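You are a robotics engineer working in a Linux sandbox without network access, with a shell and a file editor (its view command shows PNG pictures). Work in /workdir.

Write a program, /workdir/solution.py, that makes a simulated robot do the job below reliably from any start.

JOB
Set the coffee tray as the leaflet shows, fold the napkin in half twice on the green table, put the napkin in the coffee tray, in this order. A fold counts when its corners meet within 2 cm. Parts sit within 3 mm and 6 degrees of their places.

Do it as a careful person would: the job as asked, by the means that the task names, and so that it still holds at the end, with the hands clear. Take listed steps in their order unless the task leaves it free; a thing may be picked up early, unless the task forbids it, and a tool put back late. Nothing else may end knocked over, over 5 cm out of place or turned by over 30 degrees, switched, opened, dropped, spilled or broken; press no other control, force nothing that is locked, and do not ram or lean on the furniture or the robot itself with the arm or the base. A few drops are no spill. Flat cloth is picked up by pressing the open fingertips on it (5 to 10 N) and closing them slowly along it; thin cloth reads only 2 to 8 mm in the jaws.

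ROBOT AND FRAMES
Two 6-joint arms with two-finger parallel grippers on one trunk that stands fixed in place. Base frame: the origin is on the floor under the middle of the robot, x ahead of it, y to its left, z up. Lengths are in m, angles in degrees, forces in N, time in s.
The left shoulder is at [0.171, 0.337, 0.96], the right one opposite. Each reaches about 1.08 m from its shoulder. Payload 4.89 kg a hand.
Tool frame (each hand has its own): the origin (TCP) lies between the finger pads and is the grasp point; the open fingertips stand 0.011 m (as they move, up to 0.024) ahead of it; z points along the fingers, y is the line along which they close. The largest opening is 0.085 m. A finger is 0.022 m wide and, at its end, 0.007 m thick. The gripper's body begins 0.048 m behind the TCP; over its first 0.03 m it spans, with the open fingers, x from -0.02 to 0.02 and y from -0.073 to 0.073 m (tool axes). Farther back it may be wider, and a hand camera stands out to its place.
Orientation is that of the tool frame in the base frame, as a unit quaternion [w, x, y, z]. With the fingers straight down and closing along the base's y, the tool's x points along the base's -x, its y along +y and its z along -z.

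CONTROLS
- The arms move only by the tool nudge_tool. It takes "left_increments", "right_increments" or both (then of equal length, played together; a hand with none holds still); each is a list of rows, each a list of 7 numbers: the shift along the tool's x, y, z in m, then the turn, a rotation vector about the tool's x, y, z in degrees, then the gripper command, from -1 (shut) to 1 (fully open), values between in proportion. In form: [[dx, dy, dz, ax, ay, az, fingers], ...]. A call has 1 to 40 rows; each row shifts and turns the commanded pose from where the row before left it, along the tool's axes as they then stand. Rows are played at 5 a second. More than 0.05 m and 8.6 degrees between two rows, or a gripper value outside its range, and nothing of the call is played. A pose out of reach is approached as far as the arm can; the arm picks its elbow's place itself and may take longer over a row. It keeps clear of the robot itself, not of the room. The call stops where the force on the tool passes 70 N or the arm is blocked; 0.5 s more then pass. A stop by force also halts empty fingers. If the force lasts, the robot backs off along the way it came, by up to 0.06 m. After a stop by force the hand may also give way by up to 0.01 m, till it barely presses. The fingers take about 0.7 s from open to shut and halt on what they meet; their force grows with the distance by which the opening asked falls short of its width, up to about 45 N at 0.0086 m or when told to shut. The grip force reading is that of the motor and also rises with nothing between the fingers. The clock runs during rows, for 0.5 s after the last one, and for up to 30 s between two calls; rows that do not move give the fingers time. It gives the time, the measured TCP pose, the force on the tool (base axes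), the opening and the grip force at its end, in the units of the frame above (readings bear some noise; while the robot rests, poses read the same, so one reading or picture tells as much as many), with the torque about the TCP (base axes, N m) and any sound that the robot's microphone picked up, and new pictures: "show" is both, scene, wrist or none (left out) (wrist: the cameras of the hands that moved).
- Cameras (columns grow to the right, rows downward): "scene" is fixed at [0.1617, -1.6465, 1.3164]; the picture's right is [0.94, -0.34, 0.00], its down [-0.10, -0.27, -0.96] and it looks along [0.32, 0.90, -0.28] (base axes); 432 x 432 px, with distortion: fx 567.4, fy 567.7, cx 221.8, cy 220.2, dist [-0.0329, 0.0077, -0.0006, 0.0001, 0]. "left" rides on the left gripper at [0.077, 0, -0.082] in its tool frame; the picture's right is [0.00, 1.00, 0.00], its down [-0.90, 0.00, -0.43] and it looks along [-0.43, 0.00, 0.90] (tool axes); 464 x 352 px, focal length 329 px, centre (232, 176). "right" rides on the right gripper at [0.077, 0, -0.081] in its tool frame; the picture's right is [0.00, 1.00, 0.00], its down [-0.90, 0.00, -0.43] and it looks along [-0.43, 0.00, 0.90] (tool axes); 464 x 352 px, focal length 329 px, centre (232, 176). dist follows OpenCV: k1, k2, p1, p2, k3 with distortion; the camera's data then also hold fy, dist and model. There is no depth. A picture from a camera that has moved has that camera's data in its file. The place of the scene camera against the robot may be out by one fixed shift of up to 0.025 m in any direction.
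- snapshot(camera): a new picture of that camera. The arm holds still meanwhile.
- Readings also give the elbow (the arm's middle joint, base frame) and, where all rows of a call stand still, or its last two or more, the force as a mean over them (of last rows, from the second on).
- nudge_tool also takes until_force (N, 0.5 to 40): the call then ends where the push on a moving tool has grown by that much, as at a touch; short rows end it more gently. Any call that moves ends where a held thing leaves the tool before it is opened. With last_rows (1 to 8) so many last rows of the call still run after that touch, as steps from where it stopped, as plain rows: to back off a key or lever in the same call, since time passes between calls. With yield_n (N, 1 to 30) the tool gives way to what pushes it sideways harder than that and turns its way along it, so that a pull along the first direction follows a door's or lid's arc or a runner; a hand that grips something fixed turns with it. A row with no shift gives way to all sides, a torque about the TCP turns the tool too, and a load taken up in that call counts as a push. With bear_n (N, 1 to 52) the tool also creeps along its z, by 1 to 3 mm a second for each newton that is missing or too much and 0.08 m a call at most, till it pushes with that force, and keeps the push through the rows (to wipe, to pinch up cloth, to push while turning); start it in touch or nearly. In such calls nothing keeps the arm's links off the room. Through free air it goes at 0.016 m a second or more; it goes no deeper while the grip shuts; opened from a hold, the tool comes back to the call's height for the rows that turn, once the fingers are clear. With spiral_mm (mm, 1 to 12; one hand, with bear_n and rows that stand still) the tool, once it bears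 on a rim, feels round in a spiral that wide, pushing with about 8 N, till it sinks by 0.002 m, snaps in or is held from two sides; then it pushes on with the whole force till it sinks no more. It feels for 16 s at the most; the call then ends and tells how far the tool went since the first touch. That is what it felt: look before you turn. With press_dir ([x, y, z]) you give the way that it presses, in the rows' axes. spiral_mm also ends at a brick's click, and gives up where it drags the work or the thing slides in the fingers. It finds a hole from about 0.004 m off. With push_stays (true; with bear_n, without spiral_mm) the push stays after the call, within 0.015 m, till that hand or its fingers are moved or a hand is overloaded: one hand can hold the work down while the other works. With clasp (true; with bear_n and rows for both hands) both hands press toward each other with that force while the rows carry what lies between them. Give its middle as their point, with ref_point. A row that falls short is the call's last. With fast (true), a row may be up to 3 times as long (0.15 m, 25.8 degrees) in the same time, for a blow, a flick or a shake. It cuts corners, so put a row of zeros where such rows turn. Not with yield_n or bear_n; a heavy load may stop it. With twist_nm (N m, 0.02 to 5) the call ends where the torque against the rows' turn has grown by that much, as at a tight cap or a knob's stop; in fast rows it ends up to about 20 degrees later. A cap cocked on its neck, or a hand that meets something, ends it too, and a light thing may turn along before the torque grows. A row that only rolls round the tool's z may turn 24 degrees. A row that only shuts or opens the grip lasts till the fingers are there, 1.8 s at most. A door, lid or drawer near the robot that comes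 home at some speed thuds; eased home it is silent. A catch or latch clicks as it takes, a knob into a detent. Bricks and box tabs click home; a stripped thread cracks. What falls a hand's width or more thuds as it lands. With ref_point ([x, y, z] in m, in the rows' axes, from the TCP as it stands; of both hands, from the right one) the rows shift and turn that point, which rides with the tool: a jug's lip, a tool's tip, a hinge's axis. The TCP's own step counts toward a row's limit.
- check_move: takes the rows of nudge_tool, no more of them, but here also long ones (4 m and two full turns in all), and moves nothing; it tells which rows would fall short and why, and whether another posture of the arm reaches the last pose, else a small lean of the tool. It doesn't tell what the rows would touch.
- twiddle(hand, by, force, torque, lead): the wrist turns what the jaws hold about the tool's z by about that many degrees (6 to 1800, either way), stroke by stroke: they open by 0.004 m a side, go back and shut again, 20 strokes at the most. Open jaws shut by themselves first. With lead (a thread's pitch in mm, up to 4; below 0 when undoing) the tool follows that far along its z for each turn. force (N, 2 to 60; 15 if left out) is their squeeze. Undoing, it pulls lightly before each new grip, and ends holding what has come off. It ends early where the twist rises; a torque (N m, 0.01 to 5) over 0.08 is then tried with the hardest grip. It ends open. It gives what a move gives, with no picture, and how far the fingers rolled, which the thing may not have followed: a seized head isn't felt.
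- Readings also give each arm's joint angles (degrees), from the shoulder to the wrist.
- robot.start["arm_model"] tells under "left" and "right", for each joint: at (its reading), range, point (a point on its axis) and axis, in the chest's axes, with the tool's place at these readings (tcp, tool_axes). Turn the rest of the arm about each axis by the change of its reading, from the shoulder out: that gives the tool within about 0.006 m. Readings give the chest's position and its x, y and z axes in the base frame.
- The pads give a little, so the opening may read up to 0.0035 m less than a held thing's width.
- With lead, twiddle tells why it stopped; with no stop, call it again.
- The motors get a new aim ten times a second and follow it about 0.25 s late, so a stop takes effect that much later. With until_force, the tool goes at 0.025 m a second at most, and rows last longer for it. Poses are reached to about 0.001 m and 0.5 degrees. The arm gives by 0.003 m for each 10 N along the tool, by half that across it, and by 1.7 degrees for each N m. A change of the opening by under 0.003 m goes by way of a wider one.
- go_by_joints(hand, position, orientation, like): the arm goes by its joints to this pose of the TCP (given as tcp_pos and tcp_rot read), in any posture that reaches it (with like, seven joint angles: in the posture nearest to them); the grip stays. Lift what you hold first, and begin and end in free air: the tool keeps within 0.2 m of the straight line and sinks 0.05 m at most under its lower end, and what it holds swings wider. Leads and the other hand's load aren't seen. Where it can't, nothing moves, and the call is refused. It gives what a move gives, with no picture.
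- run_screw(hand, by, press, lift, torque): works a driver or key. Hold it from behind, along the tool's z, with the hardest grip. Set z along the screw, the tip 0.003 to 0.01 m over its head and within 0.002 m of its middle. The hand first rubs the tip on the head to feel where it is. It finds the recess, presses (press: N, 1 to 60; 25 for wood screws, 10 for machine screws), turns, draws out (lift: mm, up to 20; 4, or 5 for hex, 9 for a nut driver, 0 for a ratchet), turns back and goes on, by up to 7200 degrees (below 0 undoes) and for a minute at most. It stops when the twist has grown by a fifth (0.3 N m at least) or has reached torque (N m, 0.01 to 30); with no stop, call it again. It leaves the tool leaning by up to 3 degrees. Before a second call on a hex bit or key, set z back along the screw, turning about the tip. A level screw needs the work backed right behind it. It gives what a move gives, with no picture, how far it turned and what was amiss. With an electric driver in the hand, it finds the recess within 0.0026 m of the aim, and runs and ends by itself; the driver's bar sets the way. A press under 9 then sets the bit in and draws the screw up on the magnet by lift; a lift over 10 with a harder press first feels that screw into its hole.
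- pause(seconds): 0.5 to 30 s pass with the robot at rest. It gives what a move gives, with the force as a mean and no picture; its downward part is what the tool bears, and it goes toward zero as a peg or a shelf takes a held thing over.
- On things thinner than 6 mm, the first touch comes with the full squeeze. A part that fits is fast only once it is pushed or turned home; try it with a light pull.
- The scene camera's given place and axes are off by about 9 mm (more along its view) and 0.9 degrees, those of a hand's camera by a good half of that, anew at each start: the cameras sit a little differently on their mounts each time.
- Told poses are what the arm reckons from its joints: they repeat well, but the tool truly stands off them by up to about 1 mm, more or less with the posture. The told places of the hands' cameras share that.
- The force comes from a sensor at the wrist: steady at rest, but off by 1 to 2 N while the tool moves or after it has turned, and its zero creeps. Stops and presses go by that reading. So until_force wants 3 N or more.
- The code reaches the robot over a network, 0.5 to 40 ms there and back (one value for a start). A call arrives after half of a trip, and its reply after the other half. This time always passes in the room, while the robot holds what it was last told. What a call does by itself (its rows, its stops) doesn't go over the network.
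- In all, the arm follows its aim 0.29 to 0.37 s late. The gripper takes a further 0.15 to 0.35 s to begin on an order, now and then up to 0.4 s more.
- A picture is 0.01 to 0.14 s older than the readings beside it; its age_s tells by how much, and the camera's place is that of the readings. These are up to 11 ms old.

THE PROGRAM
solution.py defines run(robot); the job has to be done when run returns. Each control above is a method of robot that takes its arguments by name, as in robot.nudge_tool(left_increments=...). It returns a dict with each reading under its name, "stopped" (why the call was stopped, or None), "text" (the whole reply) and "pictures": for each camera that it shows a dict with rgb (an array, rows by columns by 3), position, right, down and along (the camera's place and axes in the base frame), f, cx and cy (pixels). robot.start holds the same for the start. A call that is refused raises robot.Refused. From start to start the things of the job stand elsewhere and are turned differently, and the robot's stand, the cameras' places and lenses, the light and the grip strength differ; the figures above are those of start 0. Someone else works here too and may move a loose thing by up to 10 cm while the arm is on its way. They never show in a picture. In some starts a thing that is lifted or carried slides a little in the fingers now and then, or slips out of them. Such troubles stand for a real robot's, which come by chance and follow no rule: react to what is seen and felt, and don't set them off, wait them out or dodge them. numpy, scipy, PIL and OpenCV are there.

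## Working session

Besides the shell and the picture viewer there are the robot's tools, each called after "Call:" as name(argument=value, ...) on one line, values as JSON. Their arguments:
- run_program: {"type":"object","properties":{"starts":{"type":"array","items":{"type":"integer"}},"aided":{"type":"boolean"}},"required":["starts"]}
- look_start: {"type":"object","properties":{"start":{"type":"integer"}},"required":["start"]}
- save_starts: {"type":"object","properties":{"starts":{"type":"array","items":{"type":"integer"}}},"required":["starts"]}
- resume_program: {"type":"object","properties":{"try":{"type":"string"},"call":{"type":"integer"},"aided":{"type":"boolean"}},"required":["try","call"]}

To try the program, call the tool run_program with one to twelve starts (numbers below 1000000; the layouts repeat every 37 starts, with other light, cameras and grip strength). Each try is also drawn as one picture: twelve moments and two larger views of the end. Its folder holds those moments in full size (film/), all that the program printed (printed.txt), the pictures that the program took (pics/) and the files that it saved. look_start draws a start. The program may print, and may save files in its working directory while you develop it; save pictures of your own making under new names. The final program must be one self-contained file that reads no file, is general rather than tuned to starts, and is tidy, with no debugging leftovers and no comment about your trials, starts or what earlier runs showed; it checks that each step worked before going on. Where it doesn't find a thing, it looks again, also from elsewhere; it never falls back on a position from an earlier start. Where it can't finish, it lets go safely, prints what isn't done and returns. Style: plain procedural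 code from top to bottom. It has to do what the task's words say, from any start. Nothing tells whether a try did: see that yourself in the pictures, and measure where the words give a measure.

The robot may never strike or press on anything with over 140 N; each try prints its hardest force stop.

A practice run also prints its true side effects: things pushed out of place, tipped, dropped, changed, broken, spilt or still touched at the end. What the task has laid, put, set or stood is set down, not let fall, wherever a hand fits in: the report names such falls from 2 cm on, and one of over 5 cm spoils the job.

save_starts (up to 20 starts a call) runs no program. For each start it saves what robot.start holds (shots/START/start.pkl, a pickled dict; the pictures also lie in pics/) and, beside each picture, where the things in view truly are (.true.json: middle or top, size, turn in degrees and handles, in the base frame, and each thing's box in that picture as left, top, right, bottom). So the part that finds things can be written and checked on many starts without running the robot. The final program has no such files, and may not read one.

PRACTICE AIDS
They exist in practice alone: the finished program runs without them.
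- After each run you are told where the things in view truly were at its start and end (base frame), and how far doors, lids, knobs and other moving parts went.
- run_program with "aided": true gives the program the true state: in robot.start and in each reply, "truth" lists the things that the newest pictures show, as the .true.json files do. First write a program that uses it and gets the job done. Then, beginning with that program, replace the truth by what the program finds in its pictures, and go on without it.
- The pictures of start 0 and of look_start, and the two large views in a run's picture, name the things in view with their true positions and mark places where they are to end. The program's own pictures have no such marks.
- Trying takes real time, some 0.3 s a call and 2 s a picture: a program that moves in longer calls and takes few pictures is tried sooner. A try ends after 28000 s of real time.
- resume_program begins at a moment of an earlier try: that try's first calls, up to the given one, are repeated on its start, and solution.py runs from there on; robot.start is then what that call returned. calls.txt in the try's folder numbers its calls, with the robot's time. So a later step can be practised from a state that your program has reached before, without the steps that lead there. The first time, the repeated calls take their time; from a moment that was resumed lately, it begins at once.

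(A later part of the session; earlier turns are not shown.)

```bash
cd /workdir && cat dev/dbg.py dev/build.py dev/x_drop.py dev/x_slip.py dev/x_cloth.py dev/pv.py dev/off.py; grep RES runs/029_start13/log.txt | cut -c1-200; ls runs/029_start13
```

```text
# ---- development aids
import pickle as _pk, time as _time
np.set_printoptions(precision=4,suppress=True,linewidth=220)
_LOG=open('log.txt','w'); D={'n':0,'truth':[],'views':{}}
_KIND={'coffee beaker':'beaker','sugar pot':'sugar pot','sugar pot lid':'lid','milk carafe':'carafe'}
def dbg(*a): print(*a,file=_LOG,flush=True)
def dbg_begin(robot): D['truth']=robot.start.get('truth',[]); D['aided']='truth' in robot.start; _remember()
def _remember():
    for t in D['truth']:
        if t['name']=='napkin': D['nap']=np.array(t['own_corners']); D['top']=t['top_z']; D['nap_n']=D['n']
        if t['name']=='coffee tray' and 'centre' in t: D['tray']=t
def dbg_call(asked,options):
    D['n']+=1; r=state['reply']
    for h in asked: dbg('  #%d %.1f'%(D['n'],r['time']),h,asked[h][0],'->',r[h+'_tcp_pos'],r[h+'_ft_force'],r[h+'_gripper_width'],r[h+'_grasp_force'],options or '')
    if r['stopped']: dbg('  stopped',r['stopped'][:110])
def dbg_picture(hand,reply):
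    D['n']+=1; D['truth']=reply.get('truth',[]); _remember()
    D['views'][D['n']]=dict(hand=hand,pose=pose(hand),width=opening(hand),mount=state['mount'][hand].copy(),truth=D['truth'],
        state={k:_pk.loads(_pk.dumps(state[k])) for k in ('tray','edge','napkin','loose','placed') if k in state})
    _pk.dump(D['views'],open('views.pkl','wb')); dbg('  #%d picture'%D['n'],hand)
def _near(p,kind=None):
    c=[t for t in D['truth'] if t['name'] in _KIND and kind in(None,_KIND[t['name']])]
    return min(c,key=lambda t:norm(np.array(t['centre'])-p)) if c else None
def _mm(v): return np.round(np.asarray(v)*1000,1).tolist()
def dbg_parts(parts):
    dbg('RES parts',[(p['kind'],p['foot'][:2].round(3).tolist()) for p in parts])
def dbg_found(hand,part,fit,plan):
    t=_near(part['foot'],part['kind']); D['kind']=part['kind']
    dbg('RES found',hand,part['kind'],part['foot'][:2],'fit %.2f'%fit,'plan',np.round(plan,3),'err',t and _mm((part['foot']-t['centre'])[:2]))
def dbg_held(hand,tag,goal=None,new=True):
    if not D['aided']: return
    if new: look(hand)
    p,R=pose(hand); t=_near(p,D['kind'])
    dbg('RES   ',tag,'#%d'%D['n'],'w',opening(hand),t and (_mm(R.T@(t['centre']-p)),t['tilt']),'' if goal is None or not t else _mm((t['centre']-goal)[:2]))
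def dbg_seated(view,kind,foot):
    t=_near(foot,kind); dbg('RES end',kind,t and (t['centre'],t['tilt'],t['foot_top_z']),D.get('tray',{}).get('centre'),D.get('tray',{}).get('yaw'))

def _spread(c): return round(norm(c[:,None]-c[None],2).max()*1000)
def dbg_cloth(c):
    fresh=D.get('nap_n',-9)>=D['n']-1; o=np.array([state['edge'],0,.74])
    dbg('RES cloth #%d'%D['n'],None if c is None else (_i((c-o)[:,:2]),_i(cloth_sides(c))),
        'true',(((D['nap']-o)*1000).round().astype(int).tolist(),_spread(D['nap']),D['top']) if fresh else None)
def dbg_truth(tag):
    if not D['aided']: return
    if tag!='in tray':
        r=state['robot'].snapshot(camera='scene'); D['n']+=1; D['truth']=r.get('truth',[]); _remember()
    dbg('RES',tag,'#%d'%D['n'],((D['nap']-in_tray(RECESS,.746))*1000).round().astype(int).tolist(),_spread(D['nap']),D['top'],'' if D['nap_n']==D['n'] else 'stale')
def _i(a): return np.nan_to_num(np.asarray(a)*1000,nan=999).round().astype(int).tolist()
def dbg_rel(tag,o):
    r=state['robot'].snapshot(camera='scene'); D['n']+=1; D['truth']=r.get('truth',[]); _remember()
    dbg('RES',tag,_i(D['nap']-o),'' if D['nap_n']==D['n'] else 'stale')
IDS={(0.5523, -0.246): 0, (0.6572, -0.385): 1, (0.6265, -0.2343): 2, (0.6815, -0.3575): 3, (0.6448, -0.2356): 4, (0.6336, -0.2666): 5, (0.542, -0.1447): 6, (0.6158, -0.2359): 7, (0.5828, -0.1663): 8, (0.5876, -0.194): 9, (0.6609, -0.2656): 10, (0.6454, -0.1944): 11, (0.6752, -0.2921): 12, (0.645, -0.2354): 13, (0.5842, -0.2042): 14, (0.5387, -0.1545): 15, (0.588, -0.332): 16, (0.5441, -0.133): 17, (0.5315, -0.1784): 18, (0.5646, -0.2626): 19, (0.5353, -0.1655): 20, (0.5381, -0.1537): 21, (0.6937, -0.31): 22, (0.63, -0.2148): 23, (0.5972, -0.2542): 24, (0.6322, -0.3187): 25, (0.6168, -0.294): 26, (0.537, -0.1611): 27, (0.531,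 -0.1809): 28, (0.5317, -0.1767): 29, (0.5322, -0.1769): 30, (0.5543, -0.0863): 31, (0.6037, -0.2195): 32, (0.652, -0.1646): 33, (0.6828, -0.2748): 34, (0.6146, -0.1618): 35, (0.6028, -0.176): 36}
def start_id(): 
    p=np.array(state['robot'].start['right_tcp_pos'][:2]); return IDS[min(IDS,key=lambda k:norm(np.array(k)-p))]
def dbg_side(): dbg_truth('low')
import sys,glob,re
# build.py [dbg] [extra files]: writes solution.py
dbg='dbg' in sys.argv[1:]
src=''.join(open(f).read() for f in sorted(glob.glob('/workdir/src/*.py')))
if dbg:
    src+=open('/workdir/dev/dbg.py').read()
    for f in sys.argv[2:]: src+='\n'+open(f).read()
else: src=''.join(l for l in src.splitlines(True) if '#DBG' not in l)
open('/workdir/solution.py','w').write(src); compile(src,'solution.py','exec'); print(len(src.splitlines()),'lines')
def locate(view,kind,foot):
    t=_near(foot,kind)
    return (at_height(t['centre'],foot[2]),1.) if t else (foot,0)
def find_dropped(hand,part,here):
    look_at(hand,at_height(here,.76),.3); t=_near(here,part['kind']); part['foot']=on_ground(np.array(t['centre']))
    look_at(hand,at_height(here,.76),.3,40)
def run(robot):
    state.update(robot=robot, pose={}, green={}, loose=[], placed=[], grip={hand: OPEN for hand in SIDE}, mount={hand: np.zeros(6) for hand in SIDE})
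    take_reply(robot.start, {}); dbg_begin(robot); D['always']=True
    try:
        survey_table(); survey_parts(); rs=np.random.RandomState(int(abs(state['tray'][1])*1e5))
        m=state['napkin'][0]
        spots=[at_height(m+[-.07,-.07],0),at_height(m+[-.07,.07],0),in_tray((.06,-.06),0),in_tray((-.06,-.05),0),at_height(m+[.04,-.12],0),in_tray((.03,.05),0)]
        rs.shuffle(spots)
        for part,spot in zip(list(state['loose']),spots):
            if plan_pick('right',part) is None: hand_over(part)
            tilt=pick('right',part)
            if tilt is None: continue
            foot=on_ground(spot); plan=plan_hold('right',part['kind'],foot,(tilt,),obstacles(part),.014)
            if carry('right',part,foot,downward(plan[1],tilt)) is None: continue
            set_down('right',part); dbg('RES put',part['kind'],foot,D['n'])
            for k in range(2): look_at('right',at_height(foot,.76)+[*rs.uniform(-.04,.04,2),0],.3,40*k)
            plan=plan_pick('right',part); R=downward(*plan[1:])
            move({'right': way_to('right', hold_position(part['kind'], part["foot"], R) + EZ * 0.09, R, OPEN)}, hold=1); look('right')
        for y in (-.0,-.15,-.3,-.45): look_at('right',np.array([state['edge']+.2,y,.74]),.42,0,-5)
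        set_tray()
    except Exception as e:
        import traceback; dbg('RES ERR',repr(e),traceback.format_exc().splitlines()[-5:])
def run(robot):
    state.update(robot=robot, pose={}, green={}, loose=[], placed=[], grip={hand: OPEN for hand in SIDE}, mount={hand: np.zeros(6) for hand in SIDE})
    take_reply(robot.start, {}); dbg_begin(robot); h='left'; park('right')
    seen={(t['name'],*t['centre']) for t in robot.start['truth'] if t['name'] in _KIND}
    state['loose']=[dict(kind=_KIND[n],foot=np.array([x,y,.74])) for n,x,y,z in sorted(seen)]
    dead=set()
    for i in range(24):
        k=i%len(state['loose']); part=state['loose'][k]; kind=part['kind']; W=PARTS[kind]['width']
        if k in dead: continue
        mode=(i+i//6)%3; H=(.033,.053)[(i//3)%2]
        plan=plan_pick(h,part)
        if not plan: continue
        R=downward(*plan[1:]); p=hold_position(kind,part['foot'],R)
        move({h:way_to(h,p+EZ*.06,R,W+.024)},step=.048,swing=8.4)
        look(h); t=_near(part['foot'],kind)
        if not t or t['tilt']>5 or norm((t['centre']-part['foot'])[:2])>.004:
            if t: part['foot']=at_height(t['centre'],.74)
            dbg('RES moved'); continue
        if try_move({h:[(p,None,None)]},step=.01,until_force=8): continue
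        move({h:[(None,None,W-.006)]},rows=4); move({h:[(None,None,(0,W-.011,W-.006)[mode])]},rows=2)
        w0,f0=opening(h),state['reply'][h+'_grasp_force']; t0=state['reply']['time']; ph='lift'
        st=try_move({h:[(p+EZ*H,None,None)]},step=.015,hold=1)
        if not st:
            tops=obstacles(part); best=max(range(0,360,30),key=lambda a:min(.09,min(norm(tops[:,:2]-(part['foot']+direction(a)*s)[:2],1).min() for s in(.03,.06,.1)))-(stretch(h,p+direction(a)*.1,R)>.8))
            ph='carry'; st=try_move({h:[(p+EZ*H+direction(best)*s,None,None) for s in (.1,0,.1,0)]},step=.02,hold=1)
        t1=state['reply']['time']-t0; w1=opening(h)
        look(h); q,Q=pose(h); t=_near(q,kind)
        drop=t and (q[2]-t['centre'][2])-(p[2]-.74-PARTS[kind]['outline'][-1][0]/2)
        dbg('RES',i,kind,'tilt',plan[2],'mode',mode,'H',H,'w',w0,w1,'f',f0,'drop',t and round(drop*1000),'part tilt',t and t['tilt'],('LOST %s %.1fs off %s'%(ph,t1,t and _mm((t['centre']-q)[:2])) if st else ''))
        if not st: try_move({h:[(p-EZ*.004,None,None)]},step=.005,until_force=4)
        elif t:
            part['foot']=at_height(t['centre'],.74)
            if t['tilt']>5: dead.add(k)
        move({h:[(None,None,W+.02)]},rows=2)
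def run(robot):
    state.update(robot=robot, pose={}, green={}, loose=[], placed=[], grip={hand: OPEN for hand in SIDE}, mount={hand: np.zeros(6) for hand in SIDE})
    take_reply(robot.start, {}); dbg_begin(robot)
    try:
        survey_table()
        lay_in_tray(second_fold(first_fold()))
        look_at_tray(); dbg_truth('in tray')
    except Exception as e:
        import traceback; dbg('RES ERR',repr(e),[l.strip() for l in traceback.format_exc().splitlines() if 'File' in l])
exec(open('/workdir/dev/off.py').read())
# pv.py cols scale run:n,n,n-n ...
ims=[]
for a in sys.argv[3:]:
    run,ns=a.split(':'); V=runviews('runs/'+run.replace('_','_start'))
    for n in ns.split(','):
        lo,hi=map(int,(n.split('-')*2)[:2])
        ims+=[bgr(rv(V[k]),'%s #%d'%(run[4:],k)) for k in V if lo<=k<=hi]
sheet(ims,int(sys.argv[1]),float(sys.argv[2]))
# offline use of the sources
import sys,glob,json,pickle; sys.path.insert(0,'/workdir/dev')
exec(''.join(open(f).read() for f in sorted(glob.glob('/workdir/src/*.py'))))
from u import pic
from t2 import truth,load
A=np.array
np.set_printoptions(precision=4,suppress=True,linewidth=200)
VERB=[False]
def dbg(*a):
    if VERB[0]: print(*a)
def dbg_call(*a): pass
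def dbg_picture(*a): pass
def reset(): state.clear(); state.update(green={},mount={h:np.zeros(6) for h in SIDE},pose={},reply={},grip={})
reset()
CAX=A([[0,1,0],[-.9037,0,-.4282],[-.4282,0,.9037]]).T
def vw(f,w=.085):
    p=pic(f); h='left' if 'left' in f.split('/')[-1] else 'right'
    R=np.column_stack([p['right'],p['down'],p['along']])@CAX.T
    state['pose'][h]=p['position']-R@A([.0775,0,-.0815]),R; state['reply'][h+'_gripper_width']=w
    return make_view(h,p)
KIND={'coffee beaker':'beaker','sugar pot':'sugar pot','sugar pot lid':'lid','milk carafe':'carafe'}
def draw(v,P,im,c=(0,255,255),k=1):
    for q in to_pixels(v,P).reshape(-1,2): cv2.circle(im,tuple(((q+.5)*k*8-4).astype(int).tolist()),4,c,-1,cv2.LINE_AA,3)
def runviews(run):
    V=pickle.load(open(run+'/views.pkl','rb')); fs=[f for f in sorted(glob.glob(run+'/pics/*.png'),key=lambda f:int(f.split('/')[-1].split('_')[0])) if '/000_' not in f and 'scene' not in f]
    assert len(fs)==len(V),(len(fs),len(V))
    for (n,d),f in zip(V.items(),fs): d['file']=f
    return V
def rv(d,mount=None):
    h=d['hand']; state['pose'][h]=d['pose']; state['reply'][h+'_gripper_width']=d['width']; state['mount'][h]=d['mount'] if mount is None else mount; state.update(d['state'])
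    return make_view(h,pic(d['file']))
def sheet(ims,cols,sc=1,out='/workdir/dev/m.png'):
    ims=[cv2.resize(i,None,fx=sc,fy=sc,interpolation=cv2.INTER_AREA if sc<1 else cv2.INTER_CUBIC) for i in ims]
    while len(ims)%cols: ims.append(ims[0]*0)
    cv2.imwrite(out,np.vstack([np.hstack(ims[i:i+cols]) for i in range(0,len(ims),cols)]))
def bgr(v,t=None):
    im=np.uint8(v['rgb'][...,::-1]).copy()
    if t is not None: cv2.putText(im,str(t),(3,18),0,.65,(0,255,255),2)
    return im
RES parts [('beaker', [0.805, 0.552]), ('beaker', [0.846, 0.41]), ('beaker', [0.903, 0.298]), ('lid', [0.762, 0.242]), ('sugar pot', [0.923, 0.575]), ('carafe', [0.992, 0.395])]
RES found left sugar pot [0.9235 0.5745] fit 0.79 plan [ 0.018 10.185  0.   ] err [0.5, -1.5]
RES    gripped #40 w 0.0475 ([0.0, 2.0, 19.8], 0) 
RES    carried 0.0 #42 w 0.0475 ([0.1, 2.2, 19.8], 0) 
RES    carried 0.0 #44 w 0.0471 ([0.3, 0.8, 20.5], 0) 
RES    set down #46 w 0.0471 ([0.2, 0.5, 19.6], 0) 
RES found right sugar pot [0.7148 0.3244] fit 0.86 plan [ 0.011 58.489 21.   ] err [-0.2, 3.4]
RES    gripped #56 w 0.0479 ([6.8, -0.5, 21.2], 0) 
RES LOST sugar pot [0.7149 0.3243 0.7819] None
RES found again sugar pot 0.817851905805249 [0.7099 0.3286 0.74  ]
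RES found right sugar pot [0.709  0.3289] fit 0.82 plan [ 0.012 49.037 21.   ] err [-1.0, 2.9]
RES    gripped #68 w 0.0464 ([5.5, -0.6, 21.9], 0) 
RES    carried 0.0 #70 w 0.0464 ([6.9, -0.5, 22.0], 0) 
RES    carried 0.0 #72 w 0.0464 ([5.5, -0.9, 22.4], 1) 
RES    carried 0.0 #74 w 0.0464 ([6.1, -1.1, 22.3], 1) 
RES insert sugar pot 7.6 [0.3, -0.3, 0.9]
RES spiral sugar pot 0.5 stopped in row 5 (right hand): it sank and bears again, or is held from two sides; the commanded pose is now the measured one
RES    seated #77 w 0.0464 ([5.9, -1.1, 21.9], 0) [-0.4, -3.4]
RES end sugar pot ([0.935, -0.172, 0.769], 0, [0.746, 0.792]) [0.86, -0.28, 0.749] -90.0
RES press sugar pot -1.5 [-1.1, 1.2, 7.0] None
RES end sugar pot ([0.935, -0.172, 0.769], 0, [0.746, 0.792]) [0.86, -0.28, 0.749] -90.0
RES check sugar pot 0.84 [0.7, -0.8, 0.0]
RES found right lid [0.7621 0.2466] fit 0.75 plan [ 0.014 43.293 14.   ] err [-0.9, 1.6]
RES    gripped #93 w 0.0171 ([3.0, -0.7, 28.4], 0) 
RES    carried 0.0 #95 w 0.0171 ([3.8, -1.0, 28.3], 0) 
RES    carried 0.0 #98 w 0.0171 ([2.4, -1.8, 24.8], 5) 
RES    carried 0.0 #100 w 0.0171 ([2.8, -1.8, 24.8], 5) 
RES insert lid -2.0 [0.1, -0.5, 0.6]
RES    seated #102 w 0.0171 ([3.0, -1.8, 24.4], 5) [-0.6, -1.9]
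RES end lid ([0.935, -0.171, 0.8], 0, [0.785, 0.815]) [0.86, -0.28, 0.749] -90.0
RES check lid 0.75 [3.1, 0.4, 0.0]
RES found left carafe [0.9901 0.3939] fit 0.82 plan [ 0.016 -1.513  7.   ] err [0.1, -3.1]
RES    gripped #114 w 0.0464 ([-0.2, 1.0, 6.0], 0) 
RES    carried 0.0 #116 w 0.0464 ([-0.3, 2.0, 5.9], 0) 
RES    carried 0.0 #119 w 0.0464 ([0.3, 1.7, 6.5], 0) 
RES    set down #121 w 0.0464 ([-0.0, 1.4, 6.5], 0) 
RES found right carafe [0.7144 0.2202] fit 0.82 plan [ 0.016 44.385  7.   ] err [0.4, 3.2]
RES    gripped #133 w 0.0467 ([1.2, -1.2, 5.7], 0) 
RES    carried 0.0 #135 w 0.0467 ([1.8, -0.4, 5.4], 0) 
RES    carried 0.0 #138 w 0.0467 ([1.3, -0.4, 5.7], 0) 
RES    carried 0.0 #140 w 0.0467 ([1.4, -0.8, 4.8], 0) 
RES insert carafe 0.3 [1.0, -0.9, 1.1]
RES    seated #142 w 0.0467 ([2.1, -0.1, 5.8], 0) [-1.7, -1.7]
RES end carafe ([0.843, -0.17, 0.789], 0, [0.746, 0.832]) [0.859, -0.279, 0.749] -90.0
RES check carafe 0.86 [1.0, 1.9, 0.0]
RES found left beaker [0.9034 0.2973] fit 0.89 plan [ 0.018 -8.261  0.   ] err [0.4, -2.7]
RES    gripped #154 w 0.0471 ([0.7, 1.1, 16.0], 0) 
RES    carried 0.0 #156 w 0.0471 ([0.7, 1.6, 15.8], 0) 
RES    carried 0.0 #158 w 0.0471 ([0.9, 1.6, 15.9], 0) 
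RES    set down #160 w 0.0471 ([1.0, 0.3, 16.0], 0) 
RES found right beaker [0.7151 0.2196] fit 0.89 plan [ 0.016 44.101  7.   ] err [0.1, 3.6]
RES    gripped #170 w 0.0471 ([3.3, -1.4, 16.7], 0) 
RES    carried 0.0 #172 w 0.0471 ([3.8, 0.2, 17.2], 0) 
RES LOST beaker [0.7338 0.0328 0.7833] stopped in row 15 (right hand): the held thing left the tool; the commanded pose is now the measured one
RES parts [('beaker', [0.805, 0.552]), ('beaker', [0.846, 0.411]), ('beaker', [1.107, -0.026])]
RES ERR the beaker cannot be reached
calls.txt
film
film.png
log.txt
pics
printed.txt
solution.py
views.pkl
```

View /workdir/start0/pics/000_scene.png

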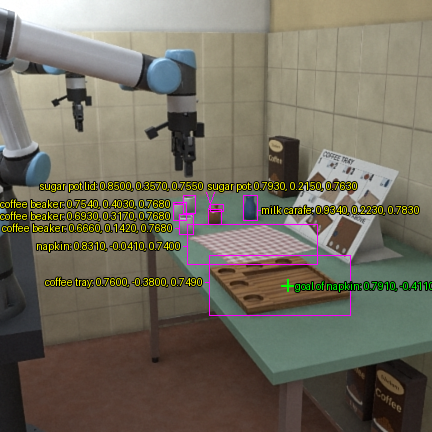

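```bash
cd /workdir && python dev/build.py dbg
```

```text
1353 lines
```

Call:
run_program(starts=[1,10,12,14,19,24], aided=true)

```text
start 1: the program ran to its end; ended at 530 s after 271 calls; force stops 0; side effects: none; picture: runs/031_start1/film.png
truly, at the start (base frame, m): coffee beaker middle [0.755, 0.154, 0.768], turned 100.0 degrees; coffee beaker middle [0.786, 0.396, 0.768], turned 22.0 degrees; coffee beaker middle [0.958, 0.271, 0.768], turned 120.0 degrees; sugar pot middle [0.664, 0.311, 0.763], turned -179.0 degrees; sugar pot lid middle [0.866, 0.147, 0.755], turned -71.0 degrees; milk carafe middle [0.793, 0.236, 0.783], turned 94.0 degrees; napkin middle [0.825, -0.057, 0.74], its own corners [[0.655, 0.085, 0.741], [0.682, -0.216, 0.741], [0.985, -0.194, 0.741], [0.958, 0.107, 0.741]], 100% lying open; green table top [0.985, -0.07, 0.74], turned -90.0 degrees; coffee tray top [0.841, -0.411, 0.746], turned -90.0 degrees; coffee tray middle [0.81, -0.38, 0.749], turned -90.0 degrees
truly, at the end (base frame, m): coffee beaker middle [0.71, -0.284, 0.774], turned 71.0 degrees; coffee beaker middle [0.706, -0.379, 0.774], turned -42.0 degrees; coffee beaker middle [0.701, -0.474, 0.774], turned 58.0 degrees; sugar pot middle [0.888, -0.278, 0.769], turned 139.0 degrees; sugar pot lid middle [0.888, -0.279, 0.8], turned -95.0 degrees; milk carafe middle [0.798, -0.274, 0.789], turned 61.0 degrees; napkin middle [0.83, -0.423, 0.753], its own corners [[0.76, -0.493, 0.749], [0.764, -0.492, 0.747], [0.758, -0.491, 0.747], [0.759, -0.486, 0.748]], 26% lying open; green table top [0.985, -0.07, 0.74], turned -90.0 degrees; coffee tray top [0.838, -0.415, 0.746], turned -93.0 degrees
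Done: the tray is set and the folded napkin lies in it.

start 10: the program ran to its end; ended at 550 s after 282 calls; force stops 0; side effects: none; picture: runs/031_start10/film.png
truly, at the start (base frame, m): coffee beaker middle [0.794, 0.397, 0.768], turned -26.0 degrees; coffee beaker middle [0.707, 0.195, 0.768], turned 102.0 degrees; coffee beaker middle [0.714, 0.356, 0.768], turned -74.0 degrees; sugar pot middle [0.628, 0.272, 0.763], turned -112.0 degrees; sugar pot lid middle [0.703, 0.098, 0.755], turned -138.0 degrees; milk carafe middle [0.875, 0.174, 0.783], turned -170.0 degrees; napkin middle [0.786, -0.096, 0.74], its own corners [[0.622, 0.054, 0.741], [0.636, -0.248, 0.741], [0.94, -0.24, 0.741], [0.926, 0.062, 0.741]], 100% lying open; green table top [0.935, -0.12, 0.74], turned -90.0 degrees; coffee tray top [0.791, -0.461, 0.746], turned -90.0 degrees; coffee tray middle [0.76, -0.43, 0.749], turned -90.0 degrees
truly, at the end (base frame, m): coffee beaker middle [0.651, -0.521, 0.774], turned -98.0 degrees; coffee beaker middle [0.654, -0.332, 0.774], turned 66.0 degrees; coffee beaker middle [0.653, -0.426, 0.774], turned -141.0 degrees; sugar pot middle [0.833, -0.321, 0.769], turned -157.0 degrees; sugar pot lid middle [0.832, -0.321, 0.8], turned -171.0 degrees; milk carafe middle [0.743, -0.32, 0.789], turned 142.0 degrees; napkin middle [0.778, -0.467, 0.753], its own corners [[0.71, -0.54, 0.749], [0.717, -0.537, 0.747], [0.71, -0.537, 0.747], [0.71, -0.533, 0.748]], 25% lying open; coffee tray top [0.787, -0.46, 0.746], turned -91.0 degrees; coffee tray middle [0.756, -0.429, 0.749], turned -91.0 degrees
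Done: the tray is set and the folded napkin lies in it.

start 12: the program ran to its end; ended at 586 s after 311 calls; force stops 0; side effects: none; picture: runs/031_start12/film.png
truly, at the start (base frame, m): coffee beaker middle [0.739, 0.196, 0.768], turned 25.0 degrees; coffee beaker middle [0.848, 0.2, 0.768], turned -45.0 degrees; coffee beaker middle [0.658, 0.271, 0.768], turned -58.0 degrees; sugar pot middle [0.8, 0.375, 0.763], turned 36.0 degrees; sugar pot lid middle [0.77, 0.496, 0.755], turned 78.0 degrees; milk carafe middle [0.644, 0.161, 0.783], turned 69.0 degrees; napkin middle [0.764, -0.064, 0.74], its own corners [[0.604, 0.089, 0.741], [0.611, -0.213, 0.741], [0.915, -0.211, 0.741], [0.907, 0.091, 0.741]], 100% lying open; green table top [0.935, -0.07, 0.74], turned -90.0 degrees; coffee tray top [0.791, -0.411, 0.746], turned -90.0 degrees; coffee tray middle [0.76, -0.38, 0.749], turned -90.0 degrees
truly, at the end (base frame, m): coffee beaker middle [0.659, -0.379, 0.774], turned -12.0 degrees; coffee beaker middle [0.66, -0.475, 0.774], turned -113.0 degrees; sugar pot middle [0.837, -0.271, 0.769], turned -111.0 degrees; sugar pot lid middle [0.838, -0.271, 0.8], turned -72.0 degrees; milk carafe middle [0.747, -0.272, 0.789], turned 33.0 degrees; napkin middle [0.771, -0.38, 0.759], its own corners [[0.742, -0.51, 0.747], [0.721, -0.297, 0.76], [0.674, -0.307, 0.759], [0.728, -0.501, 0.747]], 33% lying open; coffee tray middle [0.762, -0.379, 0.749], turned -90.0 degrees
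Stopped because the napkin does not lie within the tray's recess. Not done: lay the napkin in the tray.

start 14: the program ran to its end; ended at 609 s after 320 calls; force stops 0; side effects: none; picture: runs/031_start14/film.png
truly, at the start (base frame, m): coffee beaker middle [0.638, 0.212, 0.768], turned -151.0 degrees; coffee beaker middle [0.753, 0.157, 0.768], turned -149.0 degrees; coffee beaker middle [0.67, 0.33, 0.768], turned 5.0 degrees; sugar pot middle [0.945, 0.144, 0.763], turned -26.0 degrees; sugar pot lid middle [0.78, 0.424, 0.755], turned 19.0 degrees; milk carafe middle [0.623, 0.098, 0.783], turned 158.0 degrees; napkin middle [0.772, -0.102, 0.74], its own corners [[0.609, 0.049, 0.741], [0.621, -0.253, 0.741], [0.925, -0.247, 0.741], [0.913, 0.055, 0.741]], 100% lying open; green table top [0.935, -0.12, 0.74], turned -90.0 degrees; coffee tray top [0.791, -0.461, 0.746], turned -90.0 degrees; coffee tray middle [0.76, -0.43, 0.749], turned -90.0 degrees
truly, at the end (base frame, m): coffee beaker middle [0.659, -0.332, 0.774], turned 172.0 degrees; coffee beaker middle [0.658, -0.428, 0.774], turned 170.0 degrees; coffee beaker middle [0.656, -0.522, 0.774], turned -45.0 degrees; sugar pot middle [0.837, -0.321, 0.769], turned -49.0 degrees; sugar pot lid middle [0.836, -0.321, 0.8], turned -21.0 degrees; milk carafe middle [0.747, -0.32, 0.789], turned 122.0 degrees; napkin middle [0.786, -0.469, 0.75], its own corners [[0.713, -0.542, 0.748], [0.717, -0.537, 0.747], [0.71, -0.536, 0.747], [0.71, -0.534, 0.748]], 27% lying open; green table top [0.935, -0.12, 0.74], turned -90.0 degrees; coffee tray top [0.791, -0.46, 0.746], turned -91.0 degrees; coffee tray middle [0.76, -0.428, 0.749], turned -91.0 degrees
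Done: the tray is set and the folded napkin lies in it.

start 19: the program ran to its end; ended at 549 s after 272 calls; force stops 0; side effects: none; picture: runs/031_start19/film.png
truly, at the start (base frame, m): coffee beaker middle [0.806, 0.13, 0.768], turned -167.0 degrees; coffee beaker middle [0.689, 0.13, 0.768], turned -64.0 degrees; coffee beaker middle [0.595, 0.179, 0.768], turned 55.0 degrees; sugar pot middle [0.675, 0.327, 0.763], turned 98.0 degrees; sugar pot lid middle [0.864, 0.257, 0.755], turned -132.0 degrees; milk carafe middle [0.761, 0.239, 0.783], turned -170.0 degrees; napkin middle [0.816, -0.118, 0.74], its own corners [[0.654, 0.034, 0.741], [0.664, -0.268, 0.741], [0.968, -0.264, 0.741], [0.958, 0.038, 0.741]], 100% lying open; green table top [0.935, -0.12, 0.74], turned -90.0 degrees; coffee tray top [0.791, -0.461, 0.746], turned -90.0 degrees; coffee tray middle [0.76, -0.43, 0.749], turned -90.0 degrees
truly, at the end (base frame, m): coffee beaker middle [0.655, -0.525, 0.774], turned 157.0 degrees; coffee beaker middle [0.656, -0.431, 0.774], turned -106.0 degrees; coffee beaker middle [0.657, -0.335, 0.774], turned 22.0 degrees; sugar pot middle [0.835, -0.323, 0.769], turned 54.0 degrees; sugar pot lid middle [0.835, -0.324, 0.8], turned -179.0 degrees; milk carafe middle [0.745, -0.324, 0.789], turned 150.0 degrees; napkin middle [0.786, -0.471, 0.75], its own corners [[0.717, -0.545, 0.75], [0.718, -0.541, 0.747], [0.711, -0.54, 0.747], [0.714, -0.536, 0.749]], 28% lying open; coffee tray top [0.79, -0.463, 0.746], turned -90.0 degrees; coffee tray middle [0.759, -0.431, 0.749], turned -90.0 degrees
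Done: the tray is set and the folded napkin lies in it.

start 24: the program ran to its end; ended at 609 s after 293 calls; force stops 0; side effects: none; picture: runs/031_start24/film.png
truly, at the start (base frame, m): coffee beaker middle [0.703, 0.21, 0.768], turned -99.0 degrees; coffee beaker middle [0.612, 0.177, 0.768], turned -71.0 degrees; coffee beaker middle [0.921, 0.213, 0.768], turned -67.0 degrees; sugar pot middle [0.639, 0.331, 0.763], turned -35.0 degrees; sugar pot lid middle [0.842, 0.396, 0.755], turned -87.0 degrees; milk carafe middle [0.694, 0.129, 0.783], turned 24.0 degrees; napkin middle [0.766, -0.105, 0.74], its own corners [[0.597, 0.039, 0.741], [0.622, -0.262, 0.741], [0.925, -0.244, 0.741], [0.9, 0.058, 0.741]], 100% lying open; green table top [0.935, -0.12, 0.74], turned -90.0 degrees; coffee tray top [0.791, -0.461, 0.746], turned -90.0 degrees; coffee tray middle [0.76, -0.43, 0.749], turned -90.0 degrees
truly, at the end (base frame, m): coffee beaker middle [0.655, -0.424, 0.774], turned -143.0 degrees; coffee beaker middle [0.654, -0.329, 0.774], turned -112.0 degrees; coffee beaker middle [0.655, -0.519, 0.774], turned -127.0 degrees; sugar pot middle [0.833, -0.316, 0.769], turned -80.0 degrees; sugar pot lid middle [0.832, -0.316, 0.8], turned -129.0 degrees; milk carafe middle [0.742, -0.317, 0.789], turned -7.0 degrees; napkin middle [0.785, -0.462, 0.75], its own corners [[0.712, -0.535, 0.748], [0.722, -0.534, 0.747], [0.714, -0.533, 0.747], [0.712, -0.527, 0.748]], 28% lying open; coffee tray top [0.788, -0.456, 0.746], turned -90.0 degrees; coffee tray middle [0.757, -0.425, 0.749], turned -90.0 degrees
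Done: the tray is set and the folded napkin lies in it.
```

```bash
cd /workdir; grep RES runs/031_start12/log.txt | tail -22 | cut -c1-260; for s in 1 10 14 19 24; do echo == $s; grep -E "RES (hang|low|laid|in tray|final|LOST|SLID|press|spiral)|^tray" runs/031_start$s/log.txt | cut -c1-200; done
```

```text
RES cloth #255 ([[5, 51], [5, -94], [276, -100], [271, 54]], [145, 272, 154, 267]) true ([[-31, 48, -25], [261, 53, 1], [268, 54, 1], [-28, 48, -17]], 300, 0.759)
RES at edge [1.6, -2.2, 0.0] -0.3
RES clamp [0.0019, 0.0024] [[0.0, -0.1, 1.8], [-1.3, -3.5, 5.6]]
RES cloth #263 ([[110, 54], [110, -78], [212, -100], [205, 58]], [133, 104, 158, 95]) true ([[27, 48, 165], [198, 56, 1], [203, 57, 1], [28, 47, 166]], 241, 0.906)
RES apex held 0.0263921136237939 end 0.7435031732402241 aside 0.007891828522027522 pitch 15
RES cloth #270 ([[55, 64], [70, -92], [215, -95], [208, 60]], [158, 145, 156, 154]) true ([[203, 60, 3], [199, 56, 1], [204, 57, 1], [206, 57, 3]], 7, 0.773)
RES bear [ 0.7121 -0.0159  0.7554] [-1.1, 1.5, 7.2]
RES cloth #277 ([[5, -12], [5, -168], [97, -163], [116, -16]], [156, 92, 148, 111]) true ([[-26, -16, -39], [-11, -15, -35], [-12, -10, -34], [-18, -9, -31]], 16, 0.765)
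RES at edge [-7.9, -2.8, 0.0] 0.3
RES bear [ 0.609  -0.0893  0.7555] [0.4, 0.1, 6.6]
RES cloth #284 ([[5, -9], [5, -165], [95, -164], [116, -15]], [156, 90, 150, 112]) true ([[-26, -14, -40], [-11, -13, -35], [-11, -7, -34], [-17, -6, -31]], 18, 0.762)
RES at edge [-8.6, -0.7, 0.0] -1.4
RES bear [ 0.6079 -0.0864  0.7554] [-1.5, -1.3, 7.0]
RES cloth #291 ([[5, -10], [5, -165], [105, -162], [123, -14]], [154, 100, 149, 118]) true ([[-30, -17, -30], [-20, -13, -20], [-20, -8, -20], [-22, -7, -19]], 17, 0.762)
RES at edge [-0.3, -0.7, 0.0] -0.3
RES clamp [0.0141] [[-0.4, 5.5, 4.4]]
RES hang #299 [[-54, 70, 275], [-54, 86, 40], [-60, 82, 40], [-76, 63, 254]] 236 1.021 
RES low #301 [[-54, 71, 159], [-94, 129, 13], [-89, 126, 13], [-75, 61, 133]] 162 0.905 
RES laid #303 [[-54, -80, 38], [-74, 115, 14], [-121, 107, 13], [-75, -77, 18]] 200 0.819 
RES in tray #309 [[-54, -99, 1], [-75, 114, 14], [-122, 104, 13], [-68, -90, 1]] 214 0.818 
RES final 940 ((array([ 0.7797, -0.3891]), 24.36245346069336, array([0.1674, 0.1937])), np.float64(0.038939897076967975))
RES ERR the napkin does not lie within the tray's recess
== 1
tray [ 0.8073 -0.3792  0.1529] 1.0
tray [ 0.8075 -0.3793  0.096 ] 1.0
tray [ 0.8077 -0.3792  0.1058] 0.9779411764705882
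tray [ 0.808  -0.379   0.1595] 0.9710144927536232
RES spiral beaker 2.4 None
tray [ 0.8077 -0.3819 -2.2644] 0.9722222222222222
RES press beaker 0.9 [-1.1, 0.4, 1.0] stopped in row 10 (right hand): the force on the tool changed by as much as was asked; the commanded pose now lies on the row's line, as far along as the tool got
tray [ 0.8076 -0.3819 -2.2629] 0.9586206896551724
RES spiral beaker -0.5 stopped in row 5 (right hand): it sank and bears again, or is held from two sides; the commanded pose is now the measured one
tray [ 0.8068 -0.3822 -2.6023] 0.9517241379310345
RES press beaker 0.9 [-0.8, 0.0, 1.0] stopped in row 10 (right hand): the force on the tool changed by as much as was asked; the commanded pose now lies on the row's line, as far along as the tool got
tray [ 0.807  -0.3823 -2.593 ] 0.9241379310344827
RES hang #259 [[-70, 81, 264], [-66, 76, 255], [-73, 75, 254], [-70, 82, 257]] 12 1.01 
RES low #261 [[-71, 81, 150], [-67, 75, 140], [-73, 75, 139], [-71, 82, 142]] 13 0.896 
RES laid #263 [[-77, -66, 32], [-73, -67, 19], [-79, -67, 18], [-77, -60, 27]] 14 0.778 
tray [ 0.807  -0.3823 -2.6059] 0.9379310344827586
RES in tray #269 [[-77, -78, 3], [-73, -77, 1], [-79, -76, 1], [-78, -71, 2]] 8 0.771 
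RES final 762 ((array([ 0.832 , -0.4225]), -4.33233642578125, array([0.134 , 0.1427])), np.float64(-0.02498844935591346))
RES final lid 0.75 [2.5, -0.2, 0.0]
RES final carafe 0.82 [-0.5, -1.1, 0.0]
RES final beaker 0.87 [1.0, -3.2, 0.0]
RES final beaker 0.9 [0.4, -0.5, 0.0]
RES final beaker 0.9 [-0.8, -1.1, 0.0]
== 10
tray [ 0.7583 -0.4285  0.1954] 0.9731543624161074
tray [ 0.7587 -0.4287  0.2084] 0.9662162162162162
RES spiral carafe -0.1 None
tray [ 0.7556 -0.4278 -0.7336] 0.9395973154362416
RES press carafe 1.1 [-0.6, -0.3, 1.8] stopped in row 10 (right hand): the force on the tool changed by as much as was asked; the commanded pose now lies on the row's line, as far along as the tool go
tray [ 0.7558 -0.4279 -0.7557] 0.9391891891891891
tray [ 0.7554 -0.4276 -0.773 ] 0.9391891891891891
tray [ 0.7557 -0.4275 -0.7912] 0.9459459459459459
tray [ 0.7555 -0.4274 -0.8242] 0.9391891891891891
RES hang #270 [[-74, 78, 264], [-68, 74, 255], [-75, 73, 256], [-73, 79, 258]] 12 1.01 
RES low #272 [[-74, 78, 147], [-68, 73, 138], [-74, 72, 139], [-73, 79, 141]] 12 0.893 
RES laid #274 [[-77, -70, 30], [-69, -70, 19], [-76, -71, 20], [-75, -66, 25]] 14 0.779 
tray [ 0.7555 -0.4274 -0.8172] 0.9391891891891891
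RES in tray #280 [[-76, -81, 3], [-69, -78, 1], [-76, -78, 1], [-76, -74, 2]] 8 0.778 
RES final 781 ((array([ 0.7792, -0.4732]), -5.102165222167969, array([0.128 , 0.1351])), np.float64(-0.022977572568437146))
RES final lid 0.78 [1.6, 1.0, 0.0]
RES final carafe 0.84 [-0.2, -0.8, 0.0]
RES final beaker 0.87 [-0.2, -1.7, 0.0]
RES final beaker 0.9 [-1.1, 1.0, 0.0]
RES final beaker 0.9 [-1.1, 0.4, 0.0]
== 14
tray [ 0.759  -0.4309  0.2016] 1.0
tray [ 0.7591 -0.4305  0.208 ] 1.0
RES spiral carafe -2.5 None
tray [ 0.7589 -0.4291 -0.5437] 0.9629629629629629
RES press carafe 0.8 [-0.5, -0.5, 1.1] stopped in row 10 (right hand): the force on the tool changed by as much as was asked; the commanded pose now lies on the row's line, as far along as the tool go
tray [ 0.759  -0.4288 -0.5293] 0.9776119402985075
RES LOST beaker [0.645  0.1279 0.7817] stopped in row 3 (right hand): the held thing left the tool; the commanded pose is now the measured one
tray [ 0.7591 -0.429  -0.5614] 0.9852941176470589
tray [ 0.759  -0.4286 -0.5508] 0.9555555555555556
RES LOST beaker [0.6665 0.093  0.7816] stopped in row 16 (right hand): the held thing left the tool; the commanded pose is now the measured one
RES LOST beaker [ 0.6946 -0.1924  0.7812] stopped in row 24 (right hand): the held thing left the tool; the commanded pose is now the measured one
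tray [ 0.759  -0.4288 -0.6227] 0.9777777777777777
RES press beaker 0.7 [0.0, -0.7, 0.7] stopped in row 10 (right hand): the force on the tool changed by as much as was asked; the commanded pose now lies on the row's line, as far along as the tool got
tray [ 0.7592 -0.4287 -0.5889] 0.9485294117647058
RES hang #308 [[-75, 81, 267], [-71, 75, 255], [-79, 75, 255], [-78, 77, 258]] 14 1.013 
RES low #310 [[-76, 82, 152], [-71, 75, 141], [-79, 74, 141], [-78, 76, 142]] 14 0.898 
RES laid #312 [[-77, -69, 32], [-71, -69, 19], [-80, -68, 21], [-79, -67, 24]] 14 0.779 
tray [ 0.7589 -0.4286 -0.6566] 0.9333333333333333
RES in tray #318 [[-77, -82, 2], [-73, -77, 1], [-80, -76, 1], [-80, -74, 2]] 9 0.777 
RES final 886 ((array([ 0.7828, -0.4754]), -4.085563659667969, array([0.1338, 0.1351])), np.float64(-0.020853168316441975))
RES final lid 0.71 [2.2, 0.4, 0.0]
RES final carafe 0.81 [-0.5, -1.4, 0.0]
RES final beaker 0.87 [1.3, -3.2, 0.0]
RES final beaker 0.9 [0.1, -0.8, 0.0]
RES final beaker 0.9 [-0.5, -0.5, 0.0]
== 19
tray [ 0.7587 -0.4286  0.0416] 0.9861111111111112
tray [ 0.7586 -0.4288  0.0347] 1.0
RES LOST carafe [0.7591 0.2406 0.7818] None
RES spiral carafe -1.1 None
tray [ 0.7582 -0.4298 -0.4299] 0.9594594594594594
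RES press carafe 1.1 [-0.6, -0.3, 0.9] stopped in row 10 (right hand): the force on the tool changed by as much as was asked; the commanded pose now lies on the row's line, as far along as the tool go
tray [ 0.7583 -0.4302 -0.4008] 0.971830985915493
tray [ 0.7584 -0.4297 -0.4193] 0.9858156028368794
RES spiral beaker -0.6 stopped in row 5 (right hand): it sank and bears again, or is held from two sides; the commanded pose is now the measured one
tray [ 0.758  -0.4303 -0.3541] 0.9594594594594594
RES press beaker 0.8 [-0.4, 0.0, 1.1] stopped in row 10 (right hand): the force on the tool changed by as much as was asked; the commanded pose now lies on the row's line, as far along as the tool got
tray [ 0.758  -0.4302 -0.4061] 0.965034965034965
tray [ 0.7582 -0.4303 -0.437 ] 0.9787234042553191
RES hang #260 [[-72, 79, 262], [-71, 73, 253], [-78, 73, 252], [-74, 79, 254]] 13 1.008 
RES low #262 [[-72, 78, 149], [-70, 73, 139], [-78, 73, 138], [-74, 79, 140]] 13 0.895 
RES laid #264 [[-73, -69, 32], [-70, -70, 19], [-78, -70, 18], [-75, -63, 25]] 15 0.778 
tray [ 0.7582 -0.4303 -0.3835] 0.9858156028368794
RES in tray #270 [[-72, -83, 4], [-71, -79, 1], [-78, -78, 1], [-75, -74, 3]] 10 0.775 
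RES final 869 ((array([ 0.7861, -0.4693]), -2.5261383056640625, array([0.1328, 0.1464])), np.float64(-0.0245198672412638))
RES final lid 0.75 [2.5, -0.2, 0.0]
RES final carafe 0.86 [0.7, 0.7, 0.0]
RES final beaker 0.87 [0.4, -2.0, 0.0]
RES final beaker 0.9 [-1.4, 0.4, 0.0]
RES final beaker 0.9 [-0.8, 1.0, 0.0]
== 24
RES spiral sugar pot -1.1 stopped in row 5 (right hand): it sank and bears again, or is held from two sides; the commanded pose is now the measured one
tray [ 0.7585 -0.4275  0.5432] 1.0
RES press sugar pot 0.9 [-0.6, 0.2, 1.3] stopped in row 10 (right hand): the force on the tool changed by as much as was asked; the commanded pose now lies on the row's line, as far along as the tool 
tray [ 0.7585 -0.4274  0.5358] 1.0
RES spiral lid 1.0 stopped in row 5 (right hand): it sank and bears again, or is held from two sides; the commanded pose is now the measured one
tray [ 0.7584 -0.4271  0.6986] 1.0
RES press lid -0.0 [-1.4, 0.2, 11.3] None
tray [ 0.7583 -0.4271  0.7242] 1.0
RES spiral carafe -0.9 None
tray [ 0.757  -0.4282  0.7211] 0.9782608695652174
RES press carafe 1.5 [-0.6, 0.3, 1.5] stopped in row 10 (right hand): the force on the tool changed by as much as was asked; the commanded pose now lies on the row's line, as far along as the tool got
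tray [ 0.757  -0.4282  0.7427] 0.9703703703703703
tray [ 0.757  -0.4286  0.7331] 0.9705882352941176
RES spiral beaker 0.4 stopped in row 5 (right hand): it sank and bears again, or is held from two sides; the commanded pose is now the measured one
tray [ 0.7576 -0.4264  0.2798] 0.9705882352941176
RES press beaker 1.2 [0.2, -0.5, 1.8] stopped in row 10 (right hand): the force on the tool changed by as much as was asked; the commanded pose now lies on the row's line, as far along as the tool got
tray [ 0.7577 -0.4265  0.3226] 0.9703703703703703
RES spiral beaker 0.4 stopped in row 5 (right hand): it sank and bears again, or is held from two sides; the commanded pose is now the measured one
tray [ 0.7585 -0.4228 -0.3071] 0.9705882352941176
RES press beaker 1.2 [-0.2, 0.8, 1.3] stopped in row 10 (right hand): the force on the tool changed by as much as was asked; the commanded pose now lies on the row's line, as far along as the tool got
tray [ 0.7583 -0.4228 -0.2791] 0.9629629629629629
RES hang #281 [[-74, 80, 264], [-65, 73, 256], [-74, 73, 256], [-75, 77, 254]] 14 1.01 
RES low #283 [[-76, 80, 152], [-66, 73, 144], [-75, 73, 144], [-76, 77, 142]] 15 0.898 
RES laid #285 [[-75, -70, 30], [-66, -71, 20], [-75, -72, 19], [-77, -66, 21]] 13 0.779 
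tray [ 0.7584 -0.4228 -0.2939] 0.9637681159420289
RES in tray #291 [[-77, -81, 2], [-67, -80, 1], [-75, -79, 1], [-77, -73, 2]] 12 0.769 
RES final 890 ((array([ 0.7822, -0.4629]), 0.0, array([0.138, 0.13 ])), np.float64(-0.02234979935868217))
RES final lid 0.73 [2.2, 1.3, 0.0]
RES final carafe 0.84 [0.7, 0.7, 0.0]
RES final beaker 0.87 [-0.2, -2.0, 0.0]
RES final beaker 0.91 [0.1, 0.4, 0.0]
RES final beaker 0.91 [0.1, -0.5, 0.0]
```

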